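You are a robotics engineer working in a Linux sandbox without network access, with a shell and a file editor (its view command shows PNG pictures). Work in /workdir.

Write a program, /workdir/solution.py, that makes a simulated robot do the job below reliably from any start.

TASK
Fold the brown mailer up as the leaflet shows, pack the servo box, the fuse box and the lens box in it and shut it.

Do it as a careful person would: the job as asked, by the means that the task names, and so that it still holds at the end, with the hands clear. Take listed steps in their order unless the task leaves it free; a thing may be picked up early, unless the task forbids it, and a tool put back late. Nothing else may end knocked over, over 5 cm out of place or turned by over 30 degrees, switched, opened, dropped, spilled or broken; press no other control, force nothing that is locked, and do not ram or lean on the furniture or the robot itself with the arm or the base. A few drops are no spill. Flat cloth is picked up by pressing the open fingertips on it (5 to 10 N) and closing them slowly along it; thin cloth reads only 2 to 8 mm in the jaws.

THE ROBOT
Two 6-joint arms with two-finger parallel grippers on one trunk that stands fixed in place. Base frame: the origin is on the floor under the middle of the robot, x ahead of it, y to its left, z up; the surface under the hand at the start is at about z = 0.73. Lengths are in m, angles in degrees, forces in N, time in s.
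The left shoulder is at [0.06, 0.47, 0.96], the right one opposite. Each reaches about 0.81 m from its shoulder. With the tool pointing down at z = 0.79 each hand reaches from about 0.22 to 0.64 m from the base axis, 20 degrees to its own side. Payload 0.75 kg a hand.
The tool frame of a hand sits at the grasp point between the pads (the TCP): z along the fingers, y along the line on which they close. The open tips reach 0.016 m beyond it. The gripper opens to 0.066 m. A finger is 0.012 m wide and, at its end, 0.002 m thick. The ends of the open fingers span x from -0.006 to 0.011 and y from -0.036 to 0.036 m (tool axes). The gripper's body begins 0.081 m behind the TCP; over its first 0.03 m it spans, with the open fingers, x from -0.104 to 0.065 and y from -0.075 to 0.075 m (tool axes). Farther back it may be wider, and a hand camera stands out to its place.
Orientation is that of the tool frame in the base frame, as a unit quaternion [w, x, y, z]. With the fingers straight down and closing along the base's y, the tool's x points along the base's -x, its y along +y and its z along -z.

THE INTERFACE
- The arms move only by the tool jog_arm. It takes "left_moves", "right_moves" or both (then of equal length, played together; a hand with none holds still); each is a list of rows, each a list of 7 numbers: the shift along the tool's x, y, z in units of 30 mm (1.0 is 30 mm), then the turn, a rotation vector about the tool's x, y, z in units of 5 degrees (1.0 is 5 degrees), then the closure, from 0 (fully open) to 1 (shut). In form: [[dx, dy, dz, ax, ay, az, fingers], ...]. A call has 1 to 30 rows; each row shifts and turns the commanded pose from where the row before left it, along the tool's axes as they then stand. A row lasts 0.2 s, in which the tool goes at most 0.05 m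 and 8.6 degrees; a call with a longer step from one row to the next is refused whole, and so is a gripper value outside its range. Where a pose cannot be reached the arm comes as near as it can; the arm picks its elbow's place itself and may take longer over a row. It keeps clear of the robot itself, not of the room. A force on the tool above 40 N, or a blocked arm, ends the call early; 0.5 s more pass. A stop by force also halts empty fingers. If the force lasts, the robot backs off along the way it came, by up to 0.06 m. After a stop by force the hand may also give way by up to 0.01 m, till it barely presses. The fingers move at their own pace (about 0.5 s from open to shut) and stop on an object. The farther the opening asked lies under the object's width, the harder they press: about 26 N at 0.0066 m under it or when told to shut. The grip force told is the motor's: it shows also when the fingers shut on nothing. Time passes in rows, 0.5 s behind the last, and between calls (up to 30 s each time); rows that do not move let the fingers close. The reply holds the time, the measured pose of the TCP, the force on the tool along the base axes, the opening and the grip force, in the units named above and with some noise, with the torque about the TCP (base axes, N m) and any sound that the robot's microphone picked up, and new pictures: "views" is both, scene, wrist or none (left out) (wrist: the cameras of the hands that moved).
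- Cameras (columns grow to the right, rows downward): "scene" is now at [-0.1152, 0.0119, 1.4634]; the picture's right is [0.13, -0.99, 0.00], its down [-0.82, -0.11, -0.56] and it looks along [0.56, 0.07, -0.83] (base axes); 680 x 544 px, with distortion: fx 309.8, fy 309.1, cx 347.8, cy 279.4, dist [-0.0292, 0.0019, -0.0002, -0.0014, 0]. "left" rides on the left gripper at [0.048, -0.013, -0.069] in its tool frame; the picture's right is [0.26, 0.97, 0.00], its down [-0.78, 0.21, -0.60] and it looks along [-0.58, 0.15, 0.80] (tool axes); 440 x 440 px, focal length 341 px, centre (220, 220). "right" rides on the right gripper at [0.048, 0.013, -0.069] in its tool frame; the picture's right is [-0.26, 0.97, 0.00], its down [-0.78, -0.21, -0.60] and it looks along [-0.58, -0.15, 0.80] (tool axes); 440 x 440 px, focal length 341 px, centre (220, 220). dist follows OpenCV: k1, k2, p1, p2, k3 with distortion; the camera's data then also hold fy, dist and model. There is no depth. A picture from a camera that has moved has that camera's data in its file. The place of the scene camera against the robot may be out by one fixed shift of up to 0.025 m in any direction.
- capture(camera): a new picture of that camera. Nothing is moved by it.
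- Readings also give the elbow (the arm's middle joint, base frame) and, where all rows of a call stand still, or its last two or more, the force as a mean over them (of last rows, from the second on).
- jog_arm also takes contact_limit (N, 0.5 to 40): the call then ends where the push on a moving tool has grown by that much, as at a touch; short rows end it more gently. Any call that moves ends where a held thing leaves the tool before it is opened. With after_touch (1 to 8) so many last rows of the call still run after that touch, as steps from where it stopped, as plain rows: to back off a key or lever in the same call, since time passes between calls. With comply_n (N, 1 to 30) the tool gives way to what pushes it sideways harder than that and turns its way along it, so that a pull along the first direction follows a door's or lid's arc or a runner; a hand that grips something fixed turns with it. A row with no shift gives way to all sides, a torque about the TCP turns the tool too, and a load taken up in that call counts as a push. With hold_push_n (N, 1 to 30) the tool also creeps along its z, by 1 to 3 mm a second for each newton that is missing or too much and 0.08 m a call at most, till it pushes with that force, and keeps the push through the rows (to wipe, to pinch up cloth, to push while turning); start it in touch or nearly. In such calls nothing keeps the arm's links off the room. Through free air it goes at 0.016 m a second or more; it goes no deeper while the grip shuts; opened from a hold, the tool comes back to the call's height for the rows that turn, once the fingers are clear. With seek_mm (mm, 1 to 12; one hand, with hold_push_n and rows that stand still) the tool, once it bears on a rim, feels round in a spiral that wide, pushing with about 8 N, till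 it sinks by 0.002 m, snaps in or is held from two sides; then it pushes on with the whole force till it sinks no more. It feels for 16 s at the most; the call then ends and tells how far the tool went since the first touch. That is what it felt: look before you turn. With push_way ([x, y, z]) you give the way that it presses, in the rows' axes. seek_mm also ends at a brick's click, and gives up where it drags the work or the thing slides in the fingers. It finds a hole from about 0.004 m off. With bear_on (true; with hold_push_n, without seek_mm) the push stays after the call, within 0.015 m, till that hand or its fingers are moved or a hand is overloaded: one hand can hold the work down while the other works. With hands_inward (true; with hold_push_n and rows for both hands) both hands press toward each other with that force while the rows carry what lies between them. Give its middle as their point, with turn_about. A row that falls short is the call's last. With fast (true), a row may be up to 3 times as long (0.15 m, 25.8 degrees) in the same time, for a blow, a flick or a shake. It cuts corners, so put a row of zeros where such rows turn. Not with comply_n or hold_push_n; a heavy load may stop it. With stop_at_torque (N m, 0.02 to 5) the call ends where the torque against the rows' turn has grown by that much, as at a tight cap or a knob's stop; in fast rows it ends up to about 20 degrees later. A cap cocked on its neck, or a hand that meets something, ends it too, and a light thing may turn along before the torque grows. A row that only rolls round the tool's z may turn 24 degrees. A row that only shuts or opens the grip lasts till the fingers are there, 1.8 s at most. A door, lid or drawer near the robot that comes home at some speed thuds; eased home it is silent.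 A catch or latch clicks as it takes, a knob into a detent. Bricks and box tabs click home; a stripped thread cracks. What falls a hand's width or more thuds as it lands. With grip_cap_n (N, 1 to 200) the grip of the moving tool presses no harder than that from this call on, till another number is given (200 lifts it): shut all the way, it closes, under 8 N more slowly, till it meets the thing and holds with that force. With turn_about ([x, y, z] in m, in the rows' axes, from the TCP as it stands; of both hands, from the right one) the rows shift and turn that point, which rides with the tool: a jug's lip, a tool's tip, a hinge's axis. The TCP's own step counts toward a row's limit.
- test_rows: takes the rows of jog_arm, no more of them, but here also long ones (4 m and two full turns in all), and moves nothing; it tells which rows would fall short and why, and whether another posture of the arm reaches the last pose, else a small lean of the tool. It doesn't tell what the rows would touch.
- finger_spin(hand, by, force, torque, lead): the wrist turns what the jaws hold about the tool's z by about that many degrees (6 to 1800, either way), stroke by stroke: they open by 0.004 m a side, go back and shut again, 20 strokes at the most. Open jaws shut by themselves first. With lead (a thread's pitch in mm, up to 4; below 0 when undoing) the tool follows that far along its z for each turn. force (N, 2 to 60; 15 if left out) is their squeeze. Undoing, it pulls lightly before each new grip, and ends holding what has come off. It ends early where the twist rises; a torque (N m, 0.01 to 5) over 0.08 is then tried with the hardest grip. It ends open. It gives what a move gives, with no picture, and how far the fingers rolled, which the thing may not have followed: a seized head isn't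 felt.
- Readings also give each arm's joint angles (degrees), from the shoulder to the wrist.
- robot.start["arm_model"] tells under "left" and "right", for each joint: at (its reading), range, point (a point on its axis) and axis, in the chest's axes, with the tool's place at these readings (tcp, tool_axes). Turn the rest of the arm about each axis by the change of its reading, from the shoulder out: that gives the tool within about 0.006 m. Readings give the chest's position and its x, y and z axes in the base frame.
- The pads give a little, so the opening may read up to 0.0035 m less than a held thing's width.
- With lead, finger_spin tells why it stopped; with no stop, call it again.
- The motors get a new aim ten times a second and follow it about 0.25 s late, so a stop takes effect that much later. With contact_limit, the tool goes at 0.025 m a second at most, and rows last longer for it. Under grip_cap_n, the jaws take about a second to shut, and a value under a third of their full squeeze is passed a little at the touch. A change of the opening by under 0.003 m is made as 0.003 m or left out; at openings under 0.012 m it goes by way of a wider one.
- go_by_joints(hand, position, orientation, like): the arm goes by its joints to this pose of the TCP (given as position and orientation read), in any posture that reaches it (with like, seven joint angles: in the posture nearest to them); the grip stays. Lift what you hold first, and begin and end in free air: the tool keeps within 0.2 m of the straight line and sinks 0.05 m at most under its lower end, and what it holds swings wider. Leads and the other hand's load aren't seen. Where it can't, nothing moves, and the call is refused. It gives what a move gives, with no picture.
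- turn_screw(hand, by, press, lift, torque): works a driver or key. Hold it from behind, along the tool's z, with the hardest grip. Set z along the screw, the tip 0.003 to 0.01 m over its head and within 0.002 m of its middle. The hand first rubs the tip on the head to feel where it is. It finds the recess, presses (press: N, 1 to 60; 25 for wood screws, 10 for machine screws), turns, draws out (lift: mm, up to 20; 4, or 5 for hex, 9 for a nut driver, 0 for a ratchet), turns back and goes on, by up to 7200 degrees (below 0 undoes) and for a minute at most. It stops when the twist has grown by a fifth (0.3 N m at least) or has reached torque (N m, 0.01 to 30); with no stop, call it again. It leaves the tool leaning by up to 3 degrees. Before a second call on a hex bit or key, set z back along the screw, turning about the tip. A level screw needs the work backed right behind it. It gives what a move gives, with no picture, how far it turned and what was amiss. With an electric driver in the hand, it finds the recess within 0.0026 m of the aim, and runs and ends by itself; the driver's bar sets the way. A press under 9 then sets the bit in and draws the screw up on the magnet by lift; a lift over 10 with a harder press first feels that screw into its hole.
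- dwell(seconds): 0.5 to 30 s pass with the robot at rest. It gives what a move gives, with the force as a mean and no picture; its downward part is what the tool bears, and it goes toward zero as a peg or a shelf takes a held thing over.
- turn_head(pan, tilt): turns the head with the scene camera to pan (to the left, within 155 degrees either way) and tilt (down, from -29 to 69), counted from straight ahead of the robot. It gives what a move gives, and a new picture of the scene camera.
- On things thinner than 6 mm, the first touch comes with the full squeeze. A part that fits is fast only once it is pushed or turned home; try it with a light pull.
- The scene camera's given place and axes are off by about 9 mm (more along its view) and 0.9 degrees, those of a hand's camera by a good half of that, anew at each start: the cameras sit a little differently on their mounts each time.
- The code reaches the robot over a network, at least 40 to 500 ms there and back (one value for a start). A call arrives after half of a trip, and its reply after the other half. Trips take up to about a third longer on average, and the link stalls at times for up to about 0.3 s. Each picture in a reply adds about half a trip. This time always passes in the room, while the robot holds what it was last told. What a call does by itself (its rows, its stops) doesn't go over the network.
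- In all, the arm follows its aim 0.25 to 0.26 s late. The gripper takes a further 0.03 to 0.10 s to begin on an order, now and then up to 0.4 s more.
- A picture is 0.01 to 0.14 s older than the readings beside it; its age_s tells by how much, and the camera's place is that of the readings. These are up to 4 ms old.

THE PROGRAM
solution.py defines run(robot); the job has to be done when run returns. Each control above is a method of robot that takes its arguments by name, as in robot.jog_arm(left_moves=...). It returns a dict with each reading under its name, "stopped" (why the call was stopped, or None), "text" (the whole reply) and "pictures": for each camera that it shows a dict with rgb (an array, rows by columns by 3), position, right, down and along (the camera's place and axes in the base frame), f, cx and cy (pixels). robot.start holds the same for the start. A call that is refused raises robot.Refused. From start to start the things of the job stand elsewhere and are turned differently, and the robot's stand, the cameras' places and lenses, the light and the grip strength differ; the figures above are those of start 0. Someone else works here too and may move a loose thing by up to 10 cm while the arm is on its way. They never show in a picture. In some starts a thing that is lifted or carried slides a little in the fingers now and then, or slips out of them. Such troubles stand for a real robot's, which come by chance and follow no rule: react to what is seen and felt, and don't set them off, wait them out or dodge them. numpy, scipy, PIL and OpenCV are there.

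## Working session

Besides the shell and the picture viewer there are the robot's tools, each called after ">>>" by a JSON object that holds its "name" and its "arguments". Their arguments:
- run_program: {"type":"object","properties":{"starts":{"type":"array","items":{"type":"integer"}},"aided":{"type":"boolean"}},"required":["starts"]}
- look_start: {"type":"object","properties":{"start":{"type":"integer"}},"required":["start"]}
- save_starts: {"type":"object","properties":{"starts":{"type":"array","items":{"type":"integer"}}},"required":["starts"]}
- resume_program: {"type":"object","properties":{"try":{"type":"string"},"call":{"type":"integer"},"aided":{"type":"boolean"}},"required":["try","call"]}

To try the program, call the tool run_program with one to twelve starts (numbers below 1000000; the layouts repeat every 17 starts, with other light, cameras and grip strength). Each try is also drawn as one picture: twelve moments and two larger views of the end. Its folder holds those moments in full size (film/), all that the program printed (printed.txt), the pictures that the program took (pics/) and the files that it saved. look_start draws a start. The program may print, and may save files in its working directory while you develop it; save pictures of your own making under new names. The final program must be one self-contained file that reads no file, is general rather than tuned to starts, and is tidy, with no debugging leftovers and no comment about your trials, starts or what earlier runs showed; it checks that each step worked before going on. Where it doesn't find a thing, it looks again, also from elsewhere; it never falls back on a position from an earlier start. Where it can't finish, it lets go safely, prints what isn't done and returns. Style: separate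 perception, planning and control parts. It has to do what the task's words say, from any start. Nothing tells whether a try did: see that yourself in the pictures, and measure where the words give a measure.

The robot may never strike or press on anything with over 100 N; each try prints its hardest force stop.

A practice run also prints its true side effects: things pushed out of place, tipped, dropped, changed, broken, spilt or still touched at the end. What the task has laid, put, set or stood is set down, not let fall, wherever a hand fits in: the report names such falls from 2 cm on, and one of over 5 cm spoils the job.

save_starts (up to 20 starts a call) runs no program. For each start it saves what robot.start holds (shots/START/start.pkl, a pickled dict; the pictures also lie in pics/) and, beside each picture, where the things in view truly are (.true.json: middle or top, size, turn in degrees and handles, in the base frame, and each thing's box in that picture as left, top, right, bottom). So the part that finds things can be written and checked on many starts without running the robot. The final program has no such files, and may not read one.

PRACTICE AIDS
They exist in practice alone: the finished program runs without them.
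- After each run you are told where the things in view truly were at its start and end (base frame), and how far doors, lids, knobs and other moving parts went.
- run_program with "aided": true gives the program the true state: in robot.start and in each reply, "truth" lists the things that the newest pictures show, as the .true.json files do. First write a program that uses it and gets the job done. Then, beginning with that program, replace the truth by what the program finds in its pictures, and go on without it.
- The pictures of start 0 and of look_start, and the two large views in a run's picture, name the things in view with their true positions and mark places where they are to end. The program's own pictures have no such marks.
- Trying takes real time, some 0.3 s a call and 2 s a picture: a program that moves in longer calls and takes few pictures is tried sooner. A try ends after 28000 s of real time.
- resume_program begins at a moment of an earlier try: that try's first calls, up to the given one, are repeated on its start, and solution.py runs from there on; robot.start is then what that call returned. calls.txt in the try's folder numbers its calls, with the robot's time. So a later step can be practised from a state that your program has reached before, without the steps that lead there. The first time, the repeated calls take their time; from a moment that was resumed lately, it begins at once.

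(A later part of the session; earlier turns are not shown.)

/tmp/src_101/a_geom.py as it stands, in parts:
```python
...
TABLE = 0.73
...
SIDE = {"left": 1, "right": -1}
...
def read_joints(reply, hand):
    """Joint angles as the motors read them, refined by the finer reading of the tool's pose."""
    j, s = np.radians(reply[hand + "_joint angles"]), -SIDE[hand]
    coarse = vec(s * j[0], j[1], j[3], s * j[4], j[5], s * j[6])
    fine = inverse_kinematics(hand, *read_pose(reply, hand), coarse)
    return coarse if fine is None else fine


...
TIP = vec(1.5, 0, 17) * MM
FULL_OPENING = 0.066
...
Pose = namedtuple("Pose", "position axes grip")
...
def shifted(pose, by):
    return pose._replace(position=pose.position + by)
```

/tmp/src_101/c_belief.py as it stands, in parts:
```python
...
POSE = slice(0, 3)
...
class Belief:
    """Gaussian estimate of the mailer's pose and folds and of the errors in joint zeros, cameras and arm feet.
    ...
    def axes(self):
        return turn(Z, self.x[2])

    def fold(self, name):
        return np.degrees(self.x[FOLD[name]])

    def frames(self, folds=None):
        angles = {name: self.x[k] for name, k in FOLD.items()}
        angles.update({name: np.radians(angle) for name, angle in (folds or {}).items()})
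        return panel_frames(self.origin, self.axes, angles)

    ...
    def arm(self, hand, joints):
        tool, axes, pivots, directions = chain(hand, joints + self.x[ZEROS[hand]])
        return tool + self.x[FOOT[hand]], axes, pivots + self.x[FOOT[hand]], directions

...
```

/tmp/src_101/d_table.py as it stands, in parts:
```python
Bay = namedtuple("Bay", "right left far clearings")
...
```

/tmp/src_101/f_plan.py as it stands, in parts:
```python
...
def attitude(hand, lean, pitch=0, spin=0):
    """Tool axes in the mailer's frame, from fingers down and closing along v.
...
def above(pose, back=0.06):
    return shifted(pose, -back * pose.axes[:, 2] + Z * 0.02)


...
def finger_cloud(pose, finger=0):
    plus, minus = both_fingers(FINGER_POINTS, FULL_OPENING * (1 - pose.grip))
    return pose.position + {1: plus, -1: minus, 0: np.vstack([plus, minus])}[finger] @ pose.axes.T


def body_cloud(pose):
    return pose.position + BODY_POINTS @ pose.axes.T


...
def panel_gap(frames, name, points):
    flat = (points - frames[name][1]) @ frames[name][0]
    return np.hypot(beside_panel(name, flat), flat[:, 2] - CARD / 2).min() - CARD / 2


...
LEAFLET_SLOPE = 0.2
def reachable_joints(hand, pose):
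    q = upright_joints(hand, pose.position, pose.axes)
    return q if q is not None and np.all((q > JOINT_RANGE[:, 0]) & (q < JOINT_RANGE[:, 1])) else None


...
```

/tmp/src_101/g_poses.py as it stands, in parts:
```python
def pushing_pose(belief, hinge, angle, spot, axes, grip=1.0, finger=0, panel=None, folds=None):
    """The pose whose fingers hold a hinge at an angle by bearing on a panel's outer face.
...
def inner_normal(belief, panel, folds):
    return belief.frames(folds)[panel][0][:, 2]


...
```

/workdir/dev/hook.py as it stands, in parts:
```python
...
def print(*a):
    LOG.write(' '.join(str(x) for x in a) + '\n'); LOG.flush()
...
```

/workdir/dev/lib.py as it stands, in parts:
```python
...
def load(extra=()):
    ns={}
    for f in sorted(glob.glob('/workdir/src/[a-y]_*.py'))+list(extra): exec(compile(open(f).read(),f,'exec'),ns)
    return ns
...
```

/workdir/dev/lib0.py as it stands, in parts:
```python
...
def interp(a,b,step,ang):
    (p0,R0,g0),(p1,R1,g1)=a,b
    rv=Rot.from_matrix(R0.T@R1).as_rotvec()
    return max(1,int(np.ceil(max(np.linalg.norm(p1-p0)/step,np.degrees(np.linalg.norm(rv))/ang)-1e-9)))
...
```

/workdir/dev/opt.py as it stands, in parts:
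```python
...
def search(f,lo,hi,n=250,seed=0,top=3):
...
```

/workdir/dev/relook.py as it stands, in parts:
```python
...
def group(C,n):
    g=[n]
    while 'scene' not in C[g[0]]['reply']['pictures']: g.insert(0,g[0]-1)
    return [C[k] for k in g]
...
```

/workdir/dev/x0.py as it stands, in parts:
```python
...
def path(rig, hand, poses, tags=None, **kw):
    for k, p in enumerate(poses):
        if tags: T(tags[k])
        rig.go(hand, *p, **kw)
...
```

```bash
cd /workdir; cat > /tmp/rolls.py <<'X'
import re,sys,glob
for d in sum((sorted(glob.glob(f'runs/{r}*')) for r in sys.argv[1:]),[]):
    L=open(d+'/log.txt').read().split('\n'); cur=[]; dp=''
    for i,l in enumerate(L):
        if 'LOOK' in l and 'fold_wall/approach' in l: dp=re.search(r'dP(\S+)',l).group(1)
        if ('roll_wall/' in l) and l.startswith('#'):
            m=re.search(r' ([lr]):(-?\d+),(-?\d+),(-?\d+) e(-?\d+),(-?\d+),(-?\d+)',l); h=m.group(1); s=1 if h=='l' else -1
            g=lambda k:(re.search(rf' {h}{k}=(-?\d+)',l) or [0,'0'])[1]
            cur.append(f"{s*int(m.group(3))},{m.group(4)}({s*int(m.group(6)):+d},{int(m.group(7)):+d}){g('t')}/{g('i')}")
        elif cur and l.startswith('#'):
            ok='click' in ' '.join(L[i:i+22])
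            print(d[5:8],d[14:].ljust(2),h,'*' if ok else 'x',dp,len(cur),' '.join(cur[4:11])); cur=[]
X
python3 /tmp/rolls.py 101 | cut -c1-200; grep -n "roll_wall" runs/101_start39/log.txt | head -30 | cut -d'|' -f1 | cut -c1-120
```

```text
101 17 l * -3.0,-1.3,0.1 15 110,68(+1,-3)5/30 107,67(+2,-4)13/42 105,67(+4,-3)23/49 104,65(+4,-4)38/49 102,62(+5,-3)63/44 102,58(+7,-4)84/42 102,57(+7,-1)85/42
101 17 r * -2.7,1.4,0.0 15 110,69(+1,-1)4/30 107,68(+2,-2)14/42 104,65(+2,-3)39/46 103,65(+3,-2)50/43 102,61(+5,-3)78/40 102,61(+7,-1)81/40 99,59(+5,+1)83/40
101 21 l * 4.8,-1.3,-0.0 15 109,67(+0,-1)8/22 107,67(+1,-1)16/28 103,65(+1,-2)42/30 102,65(+3,-1)50/30 101,63(+4,-1)70/27 100,61(+5,+0)84/26 99,59(+4,+1)93/25
101 21 r * 5.2,-0.8,-0.7 15 109,69(+0,+0)5/22 106,69(+0,-1)14/31 103,67(+2,-1)30/34 101,66(+2,-1)46/34 100,63(+3,-1)65/31 99,61(+4,-1)80/30 98,59(+4,+1)89/29
101 23 l * 5.9,3.0,0.1 15 109,69(+0,+0)5/22 106,69(+1,+0)13/29 106,68(+5,+0)22/28 103,66(+4,-1)51/28 102,64(+5,+0)66/26 101,61(+6,+0)89/25 99,60(+5,+2)98/24
101 23 r * 5.8,4.7,-0.3 15 110,68(+1,-1)9/25 107,68(+1,-2)23/33 104,65(+2,-3)46/34 103,64(+4,-2)57/33 102,61(+4,-3)79/30 101,60(+6,-1)87/30 100,58(+6,+0)92/30
101 24 r * 4.0,2.6,0.0 15 109,69(+0,+1)4/29 107,69(+1,+1)11/37 105,68(+3,+1)19/46 102,67(+3,+1)37/47 104,64(+7,+0)65/40 106,62(+10,+0)82/38 103,61(+9,+3)82/38
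101 24 l * 4.6,0.8,0.8 15 107,70(-3,+0)6/31 104,69(-1,+0)11/41 102,67(+0,-1)19/52 101,66(+2,+0)31/52 100,65(+3,+1)40/52 99,62(+3,+1)61/47 98,59(+3,+1)77/44
101 27 r * -3.3,-3.6,-0.3 15 110,69(+0,+0)7/22 107,68(+1,+0)16/30 104,66(+3,-2)40/30 103,65(+4,-2)55/29 102,63(+5,-1)71/26 101,62(+6,+1)85/25 100,60(+6,+2)92/25
101 27 l * -4.0,-4.7,0.0 15 110,68(+1,-1)8/23 107,67(+1,-2)23/30 103,64(+2,-3)49/31 102,63(+3,-2)61/29 102,61(+5,-2)79/28 102,59(+6,-2)90/27 100,59(+6,+1)90/28
101 28 l x 1.4,-2.6,0.0 34 109,68(+0,+1)3/22 107,68(+1,+1)12/28 110,65(+8,-1)5/20 110,65(+10,+1)5/20 110,65(+8,-1)4/20 108,64(+3,-3)6/20 108,66(-2,-1)4/20
101 28 l * 0.2,-3.1,-0.1 15 107,66(+0,-2)22/20 105,66(+1,-2)30/24 103,64(+1,-3)50/28 102,63(+3,-3)65/26 101,61(+4,-3)84/26 101,60(+6,-1)92/25 100,58(+6,+0)92/28
101 28 r * 1.4,-1.4,-0.2 15 109,67(+0,+0)7/32 106,67(+1,-1)15/43 103,65(+2,-1)40/45 103,64(+3,-1)57/40 102,63(+5,+0)71/38 101,62(+6,+1)84/38 99,59(+5,+1)83/42
101 29 r * 5.1,-0.9,-0.2 15 107,68(-2,+0)9/31 106,68(+0,-1)15/40 102,65(+0,-2)43/42 101,64(+2,-1)51/39 100,63(+3,-1)68/38 100,60(+5,-1)80/37 99,59(+5,+1)84/37
101 29 l * 5.2,-1.5,0.4 15 108,68(-1,-2)6/30 106,68(+1,-2)13/39 103,66(+1,-2)34/45 101,65(+2,-2)50/40 100,63(+3,-2)69/39 99,61(+4,-1)82/37 99,58(+4,+0)86/39
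101 31 l * 1.4,3.2,0.8 15 109,68(+0,-1)5/30 106,67(+1,-2)13/40 103,65(+2,-2)34/46 102,65(+3,-1)45/44 100,62(+3,-3)76/39 101,61(+6,-1)81/38 100,60(+6,+2)81/38
101 31 r * 1.5,4.9,0.8 15 109,69(-1,-1)6/31 106,68(+0,-1)15/44 103,66(+1,-2)35/49 101,65(+2,-1)49/44 100,63(+3,-1)68/42 100,60(+5,-2)84/41 99,58(+4,+0)84/42
101 33 r * 0.1,3.0,0.2 15 109,69(+0,+0)8/23 107,69(+1,+1)15/30 104,66(+3,-1)39/31 103,65(+4,+0)52/30 102,64(+5,+0)67/26 101,61(+6,+0)90/25 101,60(+6,+2)94/24
101 33 l * 3.2,1.8,0.8 15 109,69(-1,-1)5/21 105,68(+0,-1)16/31 102,66(+0,-2)38/33 101,65(+2,-1)49/33 100,63(+3,-1)64/30 99,60(+3,-2)86/28 99,58(+5,+0)92/28
101 35 r * 8.3,4.2,0.2 15 109,68(+0,-1)6/22 106,68(+1,-1)16/32 103,66(+2,-1)35/34 102,65(+3,-1)51/34 101,64(+4,+0)63/30 100,60(+5,-1)90/29 101,59(+6,+1)91/27
101 35 l * 8.4,2.6,1.1 15 109,69(+0,+0)7/23 106,69(+0,-1)18/33 102,66(+1,-2)42/34 102,66(+3,-1)46/34 100,63(+3,-2)72/30 100,60(+5,-1)89/29 100,59(+5,+1)91/28
101 37 l * 1.7,-3.2,-0.2 15 109,69(+0,-1)8/23 106,68(+0,-2)20/32 103,66(+1,-3)37/34 102,65(+3,-2)50/34 102,62(+5,-3)73/30 103,60(+7,-2)88/30 101,59(+6,+1)88/29
101 37 r * 1.7,-1.4,-0.9 15 110,67(+0,-1)8/29 107,67(+1,-2)21/37 104,65(+2,-2)44/38 102,62(+3,-3)74/34 102,61(+4,-3)88/32 101,59(+6,-2)88/35 99,58(+4,+0)87/39
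101 39 l x 8.9,-0.4,0.3 34 110,68(+1,-1)5/22 108,68(+3,-1)12/26 111,65(+9,-3)8/20 110,66(+11,+0)7/20 110,65(+9,-3)6/20 110,64(+4,-5)6/20 109,66(+0,-3)4/20
101 39 l x 8.2,-0.5,0.2 34 104,62(+4,-3)68/20 107,60(+6,-5)84/22 107,60(+8,-6)87/23 107,61(+9,-4)87/23 108,60(+8,-5)87/23 106,61(+6,-4)74/23 103,62(+2,-2)66/23
101 39 l x 8.5,-0.1,0.2 34 104,62(+3,-2)67/20 106,60(+5,-5)80/22 108,60(+8,-6)86/23 107,60(+8,-5)87/23 108,60(+8,-6)86/24 106,61(+5,-5)78/24 103,63(+2,-1)66/24
101 39 l x 8.4,-0.4,0.3 34 104,62(+3,-2)67/21 106,61(+5,-4)78/21 107,60(+7,-5)88/23 106,60(+8,-4)88/23 108,60(+8,-5)86/23 106,61(+5,-3)76/23 103,63(+2,-2)65/23
101 39 l x 8.8,-0.3,0.5 35 103,62(+3,-3)67/22 105,60(+5,-5)81/23 107,60(+8,-6)86/25 106,60(+8,-5)86/25 108,60(+8,-6)85/25 105,61(+5,-5)77/25 103,63(+2,-2)65/25
434:#491 fold_wall/roll_wall/land l:-6,174,29 e-3,3,-2 F-5,3,2 w34.0/0 
435:#492 fold_wall/roll_wall/push_wall l:-10,156,50 e-7,-5,2 F-0,1,-4 w34.0/0 
436:#493 fold_wall/roll_wall/push_wall l:-3,137,61 e-5,-5,1 F-1,2,-1 w33.9/0 
437:#494 fold_wall/roll_wall/push_wall l:-0,122,66 e-6,-2,-0 F-4,6,2 w33.9/0 
438:#495 fold_wall/roll_wall/push_wall l:3,110,68 e-6,1,-1 F-4,8,4 w33.6/0 
439:#496 fold_wall/roll_wall/push_wall l:4,108,68 e-5,3,-1 F-5,11,9 w33.1/0 
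440:#497 fold_wall/roll_wall/push_wall l:4,111,65 e-4,9,-3 F-7,13,16 w32.9/0 
441:#498 fold_wall/roll_wall/push_wall l:4,110,66 e-4,11,-0 F-8,12,19 w32.7/0 
442:#499 fold_wall/roll_wall/push_wall l:4,110,65 e-4,9,-3 F3,-0,3 w33.3/0 
443:#500 fold_wall/roll_wall/push_wall l:3,110,64 e-6,4,-5 F4,-3,-2 w33.4/0 
444:#501 fold_wall/roll_wall/push_wall l:3,109,66 e-6,-0,-3 F4,-4,-4 w33.6/0 
445:#502 fold_wall/roll_wall/push_wall l:-1,121,66 e-7,-3,-0 F5,-5,-4 w33.9/0 
446:#503 fold_wall/roll_wall/push_wall l:-2,137,62 e-5,-6,2 F4,-4,-3 w33.9/0 
447:#504 fold_wall/roll_wall/push_wall l:-1,121,69 e-7,-3,-0 F-4,5,1 w33.9/0 
448:#505 fold_wall/roll_wall/push_wall l:3,108,71 e-6,-1,-1 F-3,7,3 w33.8/0 
449:#506 fold_wall/roll_wall/push_wall l:3,107,70 e-6,2,-2 F-3,9,6 w33.4/0 
450:#507 fold_wall/roll_wall/push_wall l:2,110,65 e-7,9,-6 F-4,12,11 w33.1/0 
451:#508 fold_wall/roll_wall/push_wall l:2,110,66 e-6,11,-3 F-9,12,15 w33.0/0 
452:#509 fold_wall/roll_wall/push_wall l:3,110,65 e-6,8,-6 F3,-3,1 w33.4/0 
453:#510 fold_wall/roll_wall/push_wall l:2,109,66 e-7,3,-6 F3,-2,-3 w33.4/0 
454:#511 fold_wall/roll_wall/push_wall l:2,108,70 e-7,-1,-2 F5,-5,-4 w33.8/0 
455:#512 fold_wall/roll_wall/push_wall l:-1,120,69 e-6,-5,0 F4,-5,-3 w33.9/0 
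456:#513 fold_wall/roll_wall/push_wall l:-3,137,64 e-6,-5,1 F4,-5,-4 w34.0/0 
457:#514 fold_wall/roll_wall/push_wall l:-2,121,71 e-7,-4,-1 F-4,7,2 w33.9/0 
458:#515 fold_wall/roll_wall/push_wall l:2,107,73 e-7,-2,-2 F-3,7,2 w33.9/0 
459:#516 fold_wall/roll_wall/push_wall l:2,106,71 e-7,1,-4 F-2,8,6 w33.6/0 
460:#517 fold_wall/roll_wall/push_wall l:-0,110,65 e-9,8,-8 F-4,9,6 w33.4/0 
461:#518 fold_wall/roll_wall/push_wall l:1,109,66 e-8,10,-6 F-6,10,10 w33.3/0 
462:#519 fold_wall/roll_wall/push_wall l:3,109,67 e-5,11,-1 F-10,11,16 w33.0/0 
463:#520 fold_wall/roll_wall/push_wall l:7,107,67 e-1,12,4 F-9,11,19 w32.7/0 
```

```bash
cd /workdir; grep -n "^#61[2-9] \|^#62[0-2] \|^== 61" runs/101_start33/log.txt | cut -d'|' -f1 | cut -c1-140; grep -n "SIGHT" runs/101_start33/log.txt | cut -c1-130; ls runs/101_start33/pics | sed -n 1,400p | tail -32 | tr '\n' ' '; cat src/h_layout.py
```

```text
585:#613 find_box/inspect/travel l:-118,365,109 e-0,1,-2 F-4,4,2 w66.0/0 
586:#614 SIGHT pick/find_box/inspect left fuse True 296,339,132 true 297,337,739,-48
587:== 614 t=1454 pack the fuse box M382,-33,1 lo=90 lt=91 li=88
588:#615 transfer/pick/travel l:-62,351,69 e-1,1,-1 F-5,4,2 w52.1/0 
589:#616 SIGHT park/transfer/pick left fuse True 296,339,132 true 297,337,739,-48
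590:#617 park/transfer/pick l:-82,374,31 e-1,1,-1 F2,-1,4 w52.1/0 
591:#618 transfer/pick/land l:-79,373,7 e0,1,0 F-4,2,3 w52.1/0 
592:#619 transfer/pick/grip l:-78,372,6 e1,0,-1 F-5,3,2 w33.1/15 
593:#620 pack/park/transfer l:-80,371,30 e-1,0,-1 F4,-2,-5 w33.1/15 
594:#621 pack/park/transfer l:-80,301,36 e0,-0,-0 F-4,1,2 w33.1/16 
595:#622 pack/park/transfer l:-69,304,30 e-1,2,-1 F-6,2,2 w33.1/16 
34:#46 SIGHT check_boxes/find_box/inspect right servo True 431,-210,66 true 429,-211,739,-114
37:#50 SIGHT check_boxes/find_box/inspect left fuse True 347,299,134 true 345,297,739,-47
40:#54 SIGHT check_boxes/find_box/inspect left lens True 427,234,160 true 426,232,739,159
44:#57 SIGHT park/transfer/pick right servo True 431,-210,66 true 429,-211,739,-114
55:#68 SIGHT make_room/park/transfer right servo True 535,-205,0 true 532,-210,739,-1
196:#227 SIGHT make_room/check_boxes/inspect left fuse True 345,299,134 true 345,297,739,-47
198:#229 SIGHT make_room/check_boxes/inspect left lens True 425,233,159 true 426,232,739,159
202:#232 SIGHT park/transfer/pick left lens True 426,234,159 true 426,232,739,159
214:#244 SIGHT make_room/park/transfer left lens True 421,255,0 true 422,254,739,0
567:#595 SIGHT pack/transfer/pick right servo True 534,-204,0 true 532,-210,739,-1
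578:#606 SIGHT pack/transfer right servo True 396,-64,3 true 396,-67,742,2
583:#610 SIGHT pack/transfer/pick left fuse False  true 297,337,739,-48
586:#614 SIGHT pick/find_box/inspect left fuse True 296,339,132 true 297,337,739,-48
589:#616 SIGHT park/transfer/pick left fuse True 296,339,132 true 297,337,739,-48
600:#627 SIGHT pack/park/transfer left fuse True 296,269,0 true 297,268,739,0
603:#629 SIGHT pack/transfer/pick left fuse True 296,271,0 true 297,268,739,0
615:#641 SIGHT pack/transfer left fuse True 412,-2,90 true 413,-6,742,-90
620:#645 SIGHT pack/transfer/pick left lens True 421,256,0 true 422,254,739,0
634:#659 SIGHT pack/transfer left lens True 368,-4,90 true 370,-6,742,91
718_scene.json 718_scene.png 719_left.json 719_left.png 721_scene.json 721_scene.png 722_left.json 722_left.png 734_scene.json 734_scene.png 735_left.json 735_left.png 737_scene.json 737_scene.png 738_left.json 738_left.png 751_scene.json 751_scene.png 752_right.json 752_right.png 764_scene.json 764_scene.png 765_right.json 765_right.png 767_scene.json 767_scene.png 768_right.json 768_right.png 774_scene.json 774_scene.png 775_left.json 775_left.png 

def work_places(bay):
    """Where the mailer is to lie (x, y, yaw): while it is flat, and once its back wall is up.

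    That is a little to one side, since the hand on that side has to reach right across it.
    """
    y = np.clip(0.02 if bay.right > -0.3 else -0.02, bay.right + 0.245, bay.left - 0.33)
    return vec(min(0.28, bay.far - 0.29), y, 0), vec(0.38, y, 0)


def hand_for(y):
    return "left" if y > 0 else "right"


def supposed(belief, place, folds=()):
    """The belief with the mailer at another place and, where given, with other folds."""
    other = belief.copy()
    other.x[POSE] = place
    for name in folds:
        other.x[FOLD[name]] = np.radians(folds[name])
    return other


def lies_at(belief, place, distance, degrees):
    off = belief.x[POSE] - place
    return np.hypot(*off[:2]) < distance and abs(off[2]) < np.radians(degrees)


def tow_holds(belief, hand):
    spots = [(hand + " outer", 0, 135), (hand + " outer", 40, 135), (hand + " outer", 20, 132), (hand + " outer", 0, 122),
             (hand + " back ear", 86, 118), (hand + " wing", 175, 105), ("lid", 190, 55), ("back", 86, 55), ("floor", 0, 55)]
    return [TowHold(*spot, angles) for spot in spots if all(abs(belief.fold(name)) < 4 for name in lineage(spot[0]))
            for angles in ((32, 0, -90), (25, 0, 0), (15, 15, 90), (25, 25, -90), (15, -15, 90), (20, 10, 0))]


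def tow_plan(belief, obstacles_with, place):
    """A hold on the mailer for each hand, and how far toward a place they can tow it."""
    def poses(hand, hold):
        return [above(towing_pose(belief, hand, hold))] + [towing_pose(step, hand, hold) for step in way]

    def fits(hand, hold):
        return all(around[hand].room_at(pose, table=False) > 7 * MM
                   for around, pose in zip(obstacles[:1] + obstacles, poses(hand, hold)))

    def apart(holds):
        return all(cKDTree(body_cloud(left)).query(body_cloud(right))[0].min() > 0.03
                   for left, right in zip(*map(poses, SIDE, holds)))

    start = belief.x[POSE]
    for share in (1, 0.5, 0.25):
        way = [supposed(belief, start + k * share * (place - start)) for k in (0, 0.25, 0.5, 0.75, 1)]
        obstacles = [obstacles_with(belief=step) for step in way]
        options = [[hold for hold in tow_holds(belief, hand) if fits(hand, hold)] for hand in SIDE]
        for holds in itertools.product(*options):
            if apart(holds):
                return dict(zip(SIDE, holds)), way[-1].x[POSE]
    raise NoWay("the hands cannot reach the mailer to tow it")


FLAT_WORK_ROOM = ((-30, 30, -245, 245), (150, 218, 130, 245))  # rectangles of u and v; v counts toward the lead hand
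UPRIGHT_WORK_ROOM = ((-170, 62, -225, 225), (-110, 100, -172, 172), (-25, 65, -260, 260))


def lead_hand(bay):
    """The hand that reaches best over the middle of the work."""
    return hand_for(work_places(bay)[0][1])


def work_room(bay, place, rectangles):
    """The outlines of the room that the hands need on the table round the mailer."""
    scale = vec(1, SIDE[lead_hand(bay)]) * MM
    return [place[:2] + np.array([(u0, v0), (u1, v0), (u1, v1), (u0, v1)]) * scale for u0, u1, v0, v1 in rectangles]


def swept_room(belief, place):
    """The outlines that the mailer's low panels pass through on the way to a place."""
    return [outline[:, :2] for step in np.linspace(belief.x[POSE], place, 12)
            for outline in panel_outlines(supposed(belief, step).frames()).values()
            if outline[:, 2].min() < TABLE + 0.025]


class Zones:
    """Parts of the table that are to be free of boxes."""

    def __init__(self, outlines):
        self.grid = TableMap(2 * MM, (0, -0.6), (0.8, 1.3))
        free = np.ones(self.grid.places.shape[:2], np.uint8)
        for outline in outlines:
            cv2.fillPoly(free, [self.cells(outline)[:, ::-1].astype(np.int32)], 0)
        self.distance = cv2.distanceTransform(free, cv2.DIST_L2, 5) * self.grid.cell

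    def cells(self, points):
        return np.round((points[:, :2] - self.grid.places[0, 0]) / self.grid.cell).astype(int)

    def gap(self, box):
        return self.distance[tuple(self.cells(box_rim(box)).T)].min()


def box_rim(box):
    shares = np.array([(a, b, 0) for a in (-0.5, -0.25, 0, 0.25, 0.5) for b in (-0.5, 0, 0.5)])
    return box.place + (shares * BOX_SIZE[box.name]) @ rot(Z, box.yaw).T


Grasp = namedtuple("Grasp", "hand quarter tilt")  # with an even quarter turn the jaws span the box's width
GRASPS = list(itertools.starmap(Grasp, itertools.product(SIDE, range(4), (0, 10, 18, 26, -12, -24))))
HOVER = 0.07
SLOTS = {"servo": (6, -32, 0), "fuse": (26, 25, 90), "lens": (-19, 25, 90)}  # u, v, yaw
OPEN_BOX = {"front": 90, "back": 90, **{f"{side} {part}": 90 for side in SIDE
                                        for part in ("front ear", "back ear", "outer", "top", "inner")}}


def grasp_width(box, grasp):
    return BOX_SIZE[box.name][1 - grasp.quarter % 2]


def grasp_pose(box, grasp, play=18):
    """The hand round a box with its jaws `play` millimetres wider than the box."""
    axes = rot(Z, box.yaw + 90 * grasp.quarter) @ DOWN @ rot(Y, grasp.tilt)
    return at_tip(box.place + 7 * MM * Z, axes, grip_for(grasp_width(box, grasp) / MM + play))


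def hover_pose(box, grasp):
    """From where the hand's camera looks at a box that it is to grip or has set down."""
    pose = grasp_pose(box, grasp)
    return shifted(pose, -HOVER * pose.axes[:, 2])


def way_in(box, grasp, inside):
    """From where a box is lowered to its place, and to where the hand backs off."""
    pose = grasp_pose(box, grasp, 5)
    return shifted(pose, -0.085 * pose.axes[:, 2] if inside else 0.03 * Z)


def slot(belief, name):
    u, v, yaw = SLOTS[name]
    return Box(name, belief.point(u, v, CARD / MM), np.degrees(belief.x[2]) + yaw)


def is_packed(belief, box):
    """Whether a box stands in the mailer, clear of where the tuck and the wings go."""
    return np.all(np.abs((box_rim(box) - belief.point(6, 0, 0)) @ belief.axes[:, :2]) < vec(52, 74) * MM)


def rated_grasps(box, obstacles, grasps=GRASPS):
    """The grasps that fit round a box where it stands, each with the room that it has."""
    rated = {}
    for grasp in grasps:
        pose = grasp_pose(box, grasp)
        room = min(obstacles[grasp.hand].room_at(stop, table=False) for stop in (pose, shifted(pose, 0.03 * Z), hover_pose(box, grasp)))
        if room > 4 * MM:
            rated[grasp] = min(room, (FULL_OPENING - grasp_width(box, grasp)) / 2)
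    return rated


def best_transfer(grasps, target, obstacles, inside):
    """Of some rated grasps, the one with the most room for setting the box down at a target: (grasp, target) or None.

    The target may come back turned by half a turn.
    """
    best, most = None, 2 * MM
    for (grasp, room), half_turn in itertools.product(grasps.items(), (0, 180)):
        turned = target._replace(yaw=target.yaw + half_turn)
        for pose in (grasp_pose(turned, grasp, 5), way_in(turned, grasp, inside)):
            room = min(room, 0.02, obstacles[grasp.hand].room_at(pose, table=False)) if room > most else room
        if room > most:
            best, most = (grasp, turned), room
    return best


def parking_plan(box, grasps, bay, obstacles, zones, later, target, packing_obstacles):
    """A grasp and a place outside some zones for a box, or None.

    Near places are preferred, those outside the zones `later`, and those from which one grasp takes the box to its target.
    """
    packing = [grasp for grasp in GRASPS if best_transfer({grasp: 1}, target, packing_obstacles, True)]
    places = [Box(box.name, vec(x, y, TABLE), yaw) for x in np.arange(bay.far - 0.03, 0.22, -0.0125)
              for y in np.arange(bay.right + 0.032, bay.left - 0.02, 0.0125) for yaw in (0, 90, 45, 135)]
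    costed = [(np.linalg.norm(place.place - box.place) + 0.3 * bool(later and later.gap(place) < 6 * MM), place)
              for place in places if within_bay(bay, box_rim(place)) and zones.gap(place) > 6 * MM]
    best, least = None, np.inf
    for cost, place in sorted(costed, key=lambda item: item[0]):
        if cost < min(least, 0.75) and abs(place.place[1] - box.place[1]) < 0.3:
            cost += 0 if rated_grasps(place, packing_obstacles, packing) else 0.2 if later else np.inf
            transfer = cost < least and best_transfer(grasps, place, obstacles, False)
            if transfer:
                best, least = transfer, cost
    return best


def within_bay(bay, points):
    return np.all((points[:, :2] > (0.2, bay.right + 0.012)) & (points[:, :2] < (bay.far - 0.008, bay.left)))
```

```bash
cd /workdir; ls runs/101_start33/pics | grep -n "^6[0-4]" | grep png | tr '\n' ' '; python3 - <<'X'
import pickle,numpy as np
log=pickle.load(open('runs/101_start33/log.pkl','rb'))
e=[e for e in log if e['n']==618][0]
for n in ('measuring glass','hopper cover','glass cradle','fuse box'): print(n,{k:v for k,v in e['truth'][n].items() if k in('centre','size','yaw')})
print(e['reply']['left_position'],e['reply']['left_orientation'])
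X
cat src/d_table.py | sed -n 1,90p
```

```text
338:625_scene.png 340:628_right.png 342:639_right.png 344:643_left.png 346:645_scene.png 348:647_left.png 350:649_left.png measuring glass {'centre': [0.363, 0.385, 0.763], 'size': [0.058, 0.058, 0.066], 'yaw': -66.0}
hopper cover {'centre': [0.25, 0.445, 0.742], 'size': [0.057, 0.057, 0.024], 'yaw': -90.0}
glass cradle {'centre': [0.46, 0.385, 0.742], 'size': [0.058, 0.058, 0.024], 'yaw': -90.0}
fuse box {'centre': [0.297, 0.337, 0.739], 'size': [0.05, 0.034, 0.018], 'yaw': -48.0}
[0.3062, 0.3339, 0.7521] [-0.21, 0.404, 0.884, 0.103]


Bay = namedtuple("Bay", "right left far clearings")
Box = namedtuple("Box", "name place yaw")
BOX_SIZE = {"servo": vec(58, 36, 18) * MM, "fuse": vec(50, 34, 18) * MM, "lens": vec(44, 36, 18) * MM}
BOX_HEIGHT = 18 * MM


def survey_bay(belief, view):
    """The working place: from the table's right edge to the yellow line, and up to the leaflet's foot."""
    grid, camera = TableMap(3 * MM), belief.camera(view)
    seen = grid.sample(camera, 1 - robot_mask(belief, view), 0) > 0.99
    red, green, blue = np.moveaxis(np.log(grid.sample(camera, view.smooth, 0) + 4), 2, 0)
    plain = seen & ~(grid.sample(camera, card_mask(view), 0) > 0)
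    near = (grid.xs < 0.56)[:, None]
    yellow = (plain & near & (green - blue > 0.5) & (red - green < 0.25)).sum(0) * (grid.ys > belief.x[1])
    steps = np.abs(np.roll(green, 2, 1) - np.roll(green, -2, 1)) * (plain & np.roll(plain, 3, 1) & np.roll(plain, -3, 1))
    edge = (np.minimum(steps, 0.3) * near).sum(0) * (grid.ys < belief.x[1] - 0.15) * (grid.ys > -0.48)
    if yellow.max() < 15 or edge.max() < 2:
        return None
    right, left = grid.ys[edge.argmax()], grid.ys[yellow > 0.7 * yellow.max()].min() + 5 * MM
    middle = (grid.ys > right + 0.08) & (grid.ys < left - 0.12)
    rise = (np.roll(green, -3, 0) - green > 0.08) & plain & np.roll(plain, -3, 0)
    foot = np.flatnonzero((rise[:, middle].mean(1) > 0.4) & (grid.xs > 0.5))
    return Bay(right, left, grid.xs[foot[0]], []) if len(foot) else None


def key_colour(name, colours):
    """Where the colour that marks a box is: the servo's blue, the fuse label's red, the lens box's black."""
    red, green, blue = np.moveaxis(np.log(colours + 4), -1, 0)
    if name == "servo":
        return (blue - red > 0.55) & (blue > np.log(60))
    if name == "fuse":
        return (red - green > 0.14) & (red - green > 0.72 * (red - blue))
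    grey = (np.abs(red - blue) < 0.25) & (colours[..., 1] > 0)
    return grey & (green < np.percentile(green[grey], 85) - np.log(2)) if grey.any() else grey


def spot_boxes(belief, view, name, bay):
    """Places in and just beside the bay where a patch of the box's colour is."""
    grid, camera = TableMap(2 * MM, (0.15, bay.right - 0.01), (bay.far - 0.15, bay.left - bay.right + 0.11)), belief.camera(view)
    height = 0.8 * BOX_HEIGHT
    colours = grid.sample(camera, view.smooth, height)
    patches = key_colour(name, colours) & (grid.sample(camera, 1 - robot_mask(belief, view, 0), height) > 0.99)
    patches = cv2.morphologyEx(patches.astype(np.uint8), cv2.MORPH_CLOSE, np.ones((5, 5), np.uint8))
    _, _, stats, centres = cv2.connectedComponentsWithStats(patches)
    smallest, largest = (12, 350) if name == "fuse" else (70, 1100)
    return [grid.places[0, 0] + grid.cell * centre[::-1] for (_, _, width, length, area), centre in zip(stats, centres)
            if smallest < area < largest and 4 < min(width, length) and max(width, length) < 48]


def fit_box(belief, view, name, near, base=0.0, reach=28):
    """The box whose top best matches a hand's view within `reach` mm of a place, or None; it stands at height `base`."""
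    length, width = np.round(BOX_SIZE[name][:2] / MM).astype(int)
    half, camera = reach + 42, belief.camera(view)
    grid = TableMap(MM, near[:2] - half * MM, [(2 * half + 1.5) * MM] * 2)
    colours = grid.sample(camera, view.smooth, base + BOX_HEIGHT)
    ranges = cast_rays(belief.frames(), camera.position, grid.points(base + BOX_HEIGHT).reshape(-1, 3))[0]
    hidden = grown((ranges < 1).reshape(colours.shape[:2]).astype(np.uint8), 2)
    if hidden[np.linalg.norm(grid.places - near[:2], axis=2) < 25 * MM].mean() > 0.08:
        return None
    seen = grid.sample(camera, 1 - robot_mask(belief, view, 0), base + BOX_HEIGHT) > 0.99 + hidden
    key = key_colour(name, colours)
    white = ~key_colour("lens", colours) & (np.ptp(np.log(colours + 4), axis=2) < 0.2)
    layers = np.dstack([np.log(colours[..., ::2] + 8), seen, white if name == "fuse" else key]).astype(np.float32)
    inner = np.zeros((length + 1, width + 1), np.float32)
    inner[2:-2, 2:-2], inner[4:-4, 4:-4] = 1, 0
    ends, flanks = np.zeros_like(inner), np.zeros_like(inner)
    ends[[0, -1], 2:-2], flanks[2:-2, [0, -1]] = 1, 1
    best = (0,)
    for yaw in np.arange(0, 180, 1.5):
        turned = cv2.warpAffine(layers, cv2.getRotationMatrix2D((half, half), -yaw, 1), seen.shape)
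        score = 0
        for axis, sides in ((0, ends), (1, flanks)):
            step = np.abs(np.roll(turned, 1, axis) - np.roll(turned, -1, axis))[..., :2].max(2)
            strength = np.where(turned[..., 2] > 0.99, step / (step + 0.06), 0.3).astype(np.float32)
            score += cv2.matchTemplate(strength, sides / sides.sum(), cv2.TM_CCORR) / 3
        score += cv2.matchTemplate(turned[..., 3].copy(), inner / inner.sum(), cv2.TM_CCORR) / 3
        cell = np.unravel_index(score.argmax(), score.shape)
        best = max(best, (score[cell], yaw, cell[0] + length / 2 - half, cell[1] + width / 2 - half))
    score, yaw, along, across = best
    box = Box(name, vec(*near[:2], TABLE + base) + rot(Z, yaw) @ vec(along, across, 0) * MM, yaw)
    top = np.all(np.abs((grid.places - box.place[:2]) @ rot(Z, yaw)[:2, :2]) < BOX_SIZE[name][:2] / 2 - 2 * MM, 2)
    marked = key[top].mean()
    labelled = 0.05 < marked < 0.5 if name == "fuse" else 0.4 < marked < 0.95
    return box if score > 0.74 and labelled and seen[top].mean() > 0.8 else None
```

```bash
cd /workdir; export OMP_NUM_THREADS=1; cat > /tmp/leaf.py <<'X'
import sys; sys.path.insert(0,'/workdir/dev')
from lib import *
import glob
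for d in sum((sorted(glob.glob(f'runs/{r}*')) for r in sys.argv[1:]),[]):
    try: log=pickle.load(open(d+'/log.pkl','rb'))
    except Exception: continue
    st=sorted(glob.glob(d+'/state_*.pkl'),key=lambda f:int(f.split('_')[-1][:-4]))[-1]; bay=Bay(*pickle.load(open(st,'rb'))['bay'])
    out={}
    for e in log:
        if e['name']!='jog_arm': continue
        b=Belief(); b.x=e['x']
        for h in e['arms']:
            p=Pose(*b.arm(h,read_joints(e['reply'],h))[:2],1-e['reply'][h+'_gripper_width']/FULL_OPENING)
            P=np.vstack([finger_cloud(p),body_cloud(p)]); g=(bay.far+LEAFLET_SLOPE*(P[:,2]-TABLE)-P[:,0]); k=g.argmin()
            t=e['tag']
            if g[k]<out.get(t,(0.006,))[0]: out[t]=(g[k],e['n'],h,(1000*(P[k]-Z*TABLE)).round(),round(b.fold('back')),round(1000*b.x[0]))
    lf=[e['truth'].get('mailer leaflet') for e in log if 'mailer leaflet' in e['truth']]
    if out: print(d[5:],'far',round(bay.far,3),lf and (lf[0]['centre'],lf[0]['size'],lf[0].get('tilt')))
    for t,v in out.items(): print('    ',t,round(1000*v[0]),*v[1:])
X
python3 /tmp/leaf.py 091_start8 092_start15 100_start25 100_start32 101 | cut -c1-150 | head -50
```

```text
091_start8 far 0.551 ([0.624, 0.075, 0.875], [0.42, 0.136, 0.29], 0)
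     by_the_wing/swing_back_up/approach 5 198 left [562. 235.  79.] 0 262
     by_the_wing/swing_back_up 3 200 left [562. 210.  69.] 0 262
     bend/approach/travel -20 212 left [607. 213. 179.] 39 256
     by_the_tuck/bend/approach -33 215 left [608. 168. 120.] 39 256
     turn_ear/bend/approach -14 335 left [591. 192. 128.] 75 392
092_start15 far 0.56 ([0.624, 0.075, 0.875], [0.42, 0.136, 0.29], 0)
     bend/approach/travel -17 210 left [612. 238. 175.] 39 268
     by_the_tuck/bend/approach -35 213 left [617. 189. 112.] 38 268
100_start25 far 0.554 ([0.624, 0.075, 0.875], [0.42, 0.136, 0.29], 0)
     bend/approach/travel -11 208 left [600. 220. 173.] 40 256
     by_the_tuck/bend/approach -24 211 left [601. 174. 114.] 40 256
100_start32 far 0.56 ([0.624, 0.075, 0.875], [0.42, 0.136, 0.29], 0)
     bend/approach/travel -9 217 left [602. 243. 164.] 37 261
     by_the_tuck/bend/approach -23 220 left [604. 198. 105.] 37 260
     park/transfer/land 4 603 right [ 575. -204.   97.] 89 379
     park/transfer/grip 5 604 right [ 575. -204.   97.] 89 379
101_start27 far 0.599 ([0.674, -0.025, 0.875], [0.42, 0.136, 0.29], 0)
     by_the_tuck/bend/approach 3 240 right [ 618. -203.  112.] 38 280
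101_start28 far 0.602 ([0.674, 0.125, 0.875], [0.42, 0.136, 0.29], 0)
     bend/approach/travel -3 213 left [639. 263. 171.] 37 285
     by_the_tuck/bend/approach -16 216 left [640. 217. 109.] 37 285
101_start29 far 0.605 ([0.674, -0.025, 0.875], [0.42, 0.136, 0.29], 0)
     by_the_tuck/bend/approach 1 232 right [ 625. -185.  106.] 38 283
101_start37 far 0.602 ([0.674, 0.025, 0.875], [0.42, 0.136, 0.29], 0)
     bend/approach/travel 4 206 left [632. 223. 168.] 38 282
     by_the_tuck/bend/approach -6 209 left [630. 176. 108.] 38 282
```

```bash
cd /workdir; export OMP_NUM_THREADS=1; grep -n "BODY_POINTS\|FINGER_POINTS\|BODY_\|def at_tip" src/a_geom.py src/b_model.py | head; sed -n '/^FINGER/,/^def at_tip/p' src/a_geom.py src/b_model.py | head -40; grep "by_the_tuck/bend" runs/101_start28/log.txt | cut -c1-150;  grep "swing_back_up" runs/101_start28/log.txt | cut -c1-150
```

```text
src/a_geom.py:149:FINGER_POINTS = surface_points(FINGER, 3 * MM)
src/a_geom.py:150:BODY_POINTS = np.vstack([surface_points(part, 8 * MM) for part in HAND_BODY])
src/a_geom.py:165:def at_tip(point, axes, grip=1.0, finger=0):
FINGER = np.vstack([box_corners((x0, y0, z), (x1, y1, z))[::2] for z, x0, x1, y0, y1 in (
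    (17, -4, 7.5, 0, 1.5), (-33, -19, 23, 5, 25), (-52, -26, 32, 7, 28), (-72, -17, 20, 8, 28))])
HAND_BODY = [box_corners((-20, -75, -95), (22, 75, -71)), box_corners((-42, -22, -130), (32, 22, -92)),
             box_corners((-36, -36, -215), (36, 36, -130)), box_corners((-104, -24, -134), (-42, 24, -92)),
             box_corners((43, -25, -89), (65, 25, -68))]
FINGER_POINTS = surface_points(FINGER, 3 * MM)
BODY_POINTS = np.vstack([surface_points(part, 8 * MM) for part in HAND_BODY])


def both_fingers(points, opening):
    return [(points + Y * opening / 2) * (1, s, 1) for s in (1, -1)]


Pose = namedtuple("Pose", "position axes grip")


def grip_for(millimetres):
    """The closure that leaves the jaws this far open."""
    return float(np.clip(1 - millimetres * MM / FULL_OPENING, 0, 1))


def at_tip(point, axes, grip=1.0, finger=0):
#215 LOOK by_the_tuck/bend/approach left 1.4s dP-1.0,-2.3,-0.1 unseen {'left'} 
#216 by_the_tuck/bend/approach l:246,54,48 e0,-1,2 F-9,3,5 w0.0/14 | M286,80,-1 b=37 lw=2 ri=19
#217 by_the_tuck/bend l:79,53,186 e-3,-2,1 F7,-3,-3 w0.0/15 | M286,80,-1,t5 b=83 l=6 lw=2 ro=2 ri=20
#218 by_the_tuck/bend l:-99,56,113 e-0,1,-0 F2,0,3 w0.0/14 | M287,80,-1 b=136 l=13 lw=2 ri=20
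#219 by_the_tuck/bend/wait | M287,80,-1 b=138 l=12 lw=2 rbe=-5 ri=20
#220 by_the_tuck/bend l:179,55,141 e-2,0,0 F-7,3,1 w0.0/15 | M287,80,-1 b=80 lw=2 ri=20
#221 by_the_tuck/bend/retire l:180,98,202 e-1,1,-1 F2,-1,-3 w0.0/15 | M287,80,-1 b=80 lw=2 ri=20
#195 swing_back_up/approach/travel l:164,172,80 e-19,-0,-7 F-7,0,2 w65.9/0 | M293,77,-4 lw=15 li=19 ri=29
#196 swing_back_up/approach/travel l:182,171,90 e-2,-1,2 F-7,1,3 w65.9/0 | M293,77,-4 lw=15 li=19 ri=29
#198 LOOK by_the_wing/swing_back_up/approach left 1.6s dP-0.9,-2.8,-0.1 ri=30~4 
#199 by_the_wing/swing_back_up/approach l:182,123,31 e-2,-2,-0 F-5,2,3 w65.9/0 | M293,77,-4 lw=15 ri=29
#200 by_the_wing/swing_back_up l:185,88,42 e1,3,-2 F-1,2,-4 w66.1/0 | M293,77,-4,t3 lw=22 ri=29
#201 by_the_wing/swing_back_up l:182,100,22 e-2,-2,1 F0,-1,2 w6.1/1 | M293,77,-4,t4 lw=22 ri=29
#202 by_the_wing/swing_back_up l:179,100,18 e-5,-4,0 F-2,-2,2 w2.3/13 | M292,78,-3,t2 lw=33 ri=29
#203 by_the_wing/swing_back_up l:37,108,127 e-2,0,-1 F6,-4,-4 w2.5/11 | M283,81,0 l=12 lw=-23 ro=-5 ri=18
#204 by_the_wing/swing_back_up l:109,107,116 e-4,-1,-1 F-8,2,1 w2.5/12 | M284,80,0,t3 b=51 l=6 lw=12 ri=18
#205 by_the_wing/swing_back_up/grip l:112,108,116 e-1,-1,-0 F-5,1,1 w26.6/0 | M284,80,-1,t3 b=50 lw=5 ri=18
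#206 by_the_wing/swing_back_up/back_out l:113,149,146 e-1,1,-0 F7,-1,-4 w26.6/0 | M284,81,-1 b=37 lw=2 ri=18
```

```bash
cd /workdir; export OMP_NUM_THREADS=1; cat > /tmp/bk.py <<'X'
import sys; sys.path.insert(0,'/workdir/dev')
from lib import *
def ev(hand,x0,y0,far,L0,S0,P0,b0=34):
    b=Belief(); b.x[POSE]=(x0,y0,0); s=SIDE[hand]; out=[]
    def pose(angle):
        lean=np.interp(angle,(35,70,95,135),(L0,45,45,20)); spin=np.interp(angle,(35,70),(S0,0)); pitch=np.interp(angle,(35,70),(P0,0))
        return pushing_pose(b,"back",angle,(np.interp(angle,(60,130),(235,248)),s*55),b.axes@attitude(hand,lean,pitch,spin),panel="tuck")
    p0=shifted(pose(b0),-0.012*inner_normal(b,'tuck',{'back':b0}))
    g=dict(leaf=9,table=9,wing=9,lid=9); js=[]
    for a,p in [(b0,above(p0)),(b0,p0)]+[(a,pose(a)) for a in np.arange(b0,80,5)]:
        q=reachable_joints(hand,p)
        if q is None: return 'unreachable'
        P=np.vstack([finger_cloud(p),body_cloud(p)]); fr=b.frames({'back':a,hand+' wing':2}); js.append(np.degrees(q))
        g['leaf']=min(g['leaf'],(far+LEAFLET_SLOPE*(P[:,2]-TABLE)-P[:,0]).min()); g['table']=min(g['table'],P[:,2].min()-TABLE)
        g['wing']=min(g['wing'],panel_gap(fr,hand+' wing',P)); g['lid']=min(g['lid'],panel_gap(fr,'lid',P))
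    return ' '.join(f'{k}={1000*v:.0f}' for k,v in g.items())+f' q5 {np.array(js)[:,4].min():.0f} q4 {np.abs(np.array(js)[:,3]).max():.0f} tip {(1000*(p0.position+p0.axes@TIP-b.origin)).round()}'
for L0,S0,P0 in [(45,0,0),(60,0,0),(70,0,0),(60,-30,0),(60,30,0),(70,-30,0),(70,30,0),(70,-45,0),(70,45,0),(60,0,-15),(70,0,-20),(70,0,-35),(60,-45,0),(60,45,0)]:
    print(L0,S0,P0,'| L',ev('left',0.265,0.02,0.555,L0,S0,P0),'| R',ev('right',0.285,-0.02,0.6,L0,S0,P0)[:60])
X
python3 /tmp/bk.py | cut -c1-190
```

```text
45 0 0 | L leaf=-45 table=35 wing=2 lid=17 q5 42 q4 59 tip [249.  55.  36.] | R leaf=-20 table=35 wing=2 lid=17 q5 44 q4 56 tip [249. -55.  
60 0 0 | L leaf=-32 table=36 wing=5 lid=9 q5 42 q4 83 tip [235.  55.  56.] | R leaf=-7 table=36 wing=4 lid=9 q5 44 q4 80 tip [235. -55.  56
70 0 0 | L leaf=-28 table=26 wing=6 lid=5 q5 42 q4 94 tip [228.  55.  66.] | R leaf=-3 table=26 wing=5 lid=5 q5 44 q4 91 tip [228. -55.  66
60 -30 0 | L leaf=-33 table=33 wing=7 lid=12 q5 42 q4 83 tip [236.  55.  55.] | R leaf=-8 table=33 wing=7 lid=12 q5 44 q4 80 tip [236. -55.  5
60 30 0 | L leaf=-17 table=40 wing=6 lid=2 q5 42 q4 83 tip [232.  55.  61.] | R leaf=8 table=40 wing=6 lid=2 q5 44 q4 80 tip [232. -55.  61.
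70 -30 0 | L leaf=-28 table=23 wing=2 lid=8 q5 42 q4 94 tip [229.  55.  64.] | R leaf=-3 table=23 wing=1 lid=8 q5 44 q4 91 tip [229. -55.  64
70 30 0 | L leaf=-12 table=29 wing=3 lid=1 q5 42 q4 94 tip [226.  55.  70.] | R leaf=13 table=29 wing=3 lid=1 q5 44 q4 91 tip [226. -55.  70
70 -45 0 | L leaf=-20 table=17 wing=1 lid=6 q5 42 q4 94 tip [228.  55.  66.] | R leaf=5 table=17 wing=1 lid=6 q5 44 q4 91 tip [228. -55.  66.
70 45 0 | L leaf=2 table=34 wing=2 lid=3 q5 42 q4 94 tip [228.  55.  67.] | R leaf=27 table=34 wing=2 lid=3 q5 44 q4 91 tip [228. -55.  67
60 0 -15 | L leaf=-15 table=31 wing=0 lid=0 q5 42 q4 95 tip [235.  55.  56.] | R leaf=10 table=31 wing=1 lid=0 q5 44 q4 91 tip [235. -55.  56
70 0 -20 | L leaf=-9 table=22 wing=1 lid=-1 q5 42 q4 105 tip [228.  55.  67.] | R leaf=16 table=22 wing=-0 lid=-1 q5 44 q4 102 tip [228. -55. 
70 0 -35 | L leaf=14 table=24 wing=-1 lid=-1 q5 39 q4 114 tip [226.  55.  69.] | R leaf=39 table=24 wing=-1 lid=-1 q5 41 q4 111 tip [226. -55. 
60 -45 0 | L leaf=-24 table=32 wing=5 lid=9 q5 42 q4 83 tip [234.  55.  57.] | R leaf=1 table=32 wing=5 lid=9 q5 44 q4 80 tip [234. -55.  57.
60 45 0 | L leaf=-3 table=43 wing=5 lid=6 q5 42 q4 83 tip [234.  55.  58.] | R leaf=22 table=43 wing=5 lid=6 q5 44 q4 80 tip [234. -55.  58
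```

```bash
cd /workdir; export OMP_NUM_THREADS=1; sed -i 's/^for L0,S0,P0 in .*/for L0,S0,P0 in [(60,60,0),(55,75,0),(50,90,0),(60,60,-8),(60,75,0),(60,90,0),(65,70,0),(55,60,-5)]:/' /tmp/bk.py; python3 /tmp/bk.py | cut -c1-190; sed -i 's/(35,70),(S0,0)/(42,75),(S0,0)/; s/(35,70,95,135)/(42,75,95,135)/' /tmp/bk.py;  python3 /tmp/bk.py | cut -c1-190
```

```text
60 60 0 | L leaf=-4 table=40 wing=7 lid=7 q5 42 q4 83 tip [235.  55.  56.] | R leaf=21 table=40 wing=7 lid=7 q5 44 q4 80 tip [235. -55.  56
55 75 0 | L leaf=-6 table=44 wing=12 lid=11 q5 42 q4 76 tip [238.  55.  51.] | R leaf=19 table=44 wing=11 lid=11 q5 44 q4 73 tip [238. -55.  
50 90 0 | L leaf=-8 table=43 wing=6 lid=12 q5 42 q4 68 tip [241.  55.  48.] | R leaf=17 table=43 wing=4 lid=12 q5 44 q4 65 tip [241. -55.  4
60 60 -8 | L leaf=1 table=37 wing=6 lid=8 q5 42 q4 88 tip [236.  55.  54.] | R leaf=26 table=37 wing=6 lid=8 q5 44 q4 85 tip [236. -55.  54
60 75 0 | L leaf=-3 table=40 wing=10 lid=9 q5 42 q4 83 tip [235.  55.  56.] | R leaf=22 table=40 wing=9 lid=9 q5 44 q4 80 tip [235. -55.  56
60 90 0 | L leaf=-0 table=47 wing=8 lid=8 q5 42 q4 83 tip [233.  55.  60.] | R leaf=25 table=47 wing=8 lid=8 q5 44 q4 80 tip [233. -55.  60
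65 70 0 | L leaf=-0 table=36 wing=7 lid=8 q5 42 q4 89 tip [231.  55.  62.] | R leaf=25 table=36 wing=7 lid=8 q5 44 q4 86 tip [231. -55.  62
55 60 -5 | L leaf=-6 table=39 wing=10 lid=10 q5 42 q4 79 tip [241.  55.  47.] | R leaf=19 table=39 wing=8 lid=10 q5 44 q4 76 tip [241. -55.  4
60 60 0 | L leaf=-4 table=40 wing=7 lid=8 q5 42 q4 83 tip [235.  55.  56.] | R leaf=21 table=40 wing=7 lid=8 q5 44 q4 80 tip [235. -55.  56
55 75 0 | L leaf=-6 table=44 wing=12 lid=12 q5 42 q4 76 tip [238.  55.  51.] | R leaf=19 table=44 wing=11 lid=12 q5 44 q4 73 tip [238. -55.  
50 90 0 | L leaf=-8 table=43 wing=6 lid=12 q5 42 q4 68 tip [241.  55.  48.] | R leaf=17 table=43 wing=4 lid=12 q5 44 q4 65 tip [241. -55.  4
60 60 -8 | L leaf=1 table=37 wing=6 lid=8 q5 42 q4 88 tip [236.  55.  54.] | R leaf=26 table=37 wing=6 lid=8 q5 44 q4 85 tip [236. -55.  54
60 75 0 | L leaf=-3 table=40 wing=11 lid=10 q5 42 q4 83 tip [235.  55.  56.] | R leaf=22 table=40 wing=9 lid=10 q5 44 q4 80 tip [235. -55.  5
60 90 0 | L leaf=-0 table=47 wing=8 lid=8 q5 42 q4 83 tip [233.  55.  60.] | R leaf=25 table=47 wing=8 lid=8 q5 44 q4 80 tip [233. -55.  60
65 70 0 | L leaf=-0 table=36 wing=7 lid=8 q5 42 q4 89 tip [231.  55.  62.] | R leaf=25 table=36 wing=7 lid=8 q5 44 q4 86 tip [231. -55.  62
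55 60 -5 | L leaf=-6 table=39 wing=11 lid=9 q5 42 q4 79 tip [241.  55.  47.] | R leaf=19 table=39 wing=10 lid=9 q5 44 q4 76 tip [241. -55.  4
```

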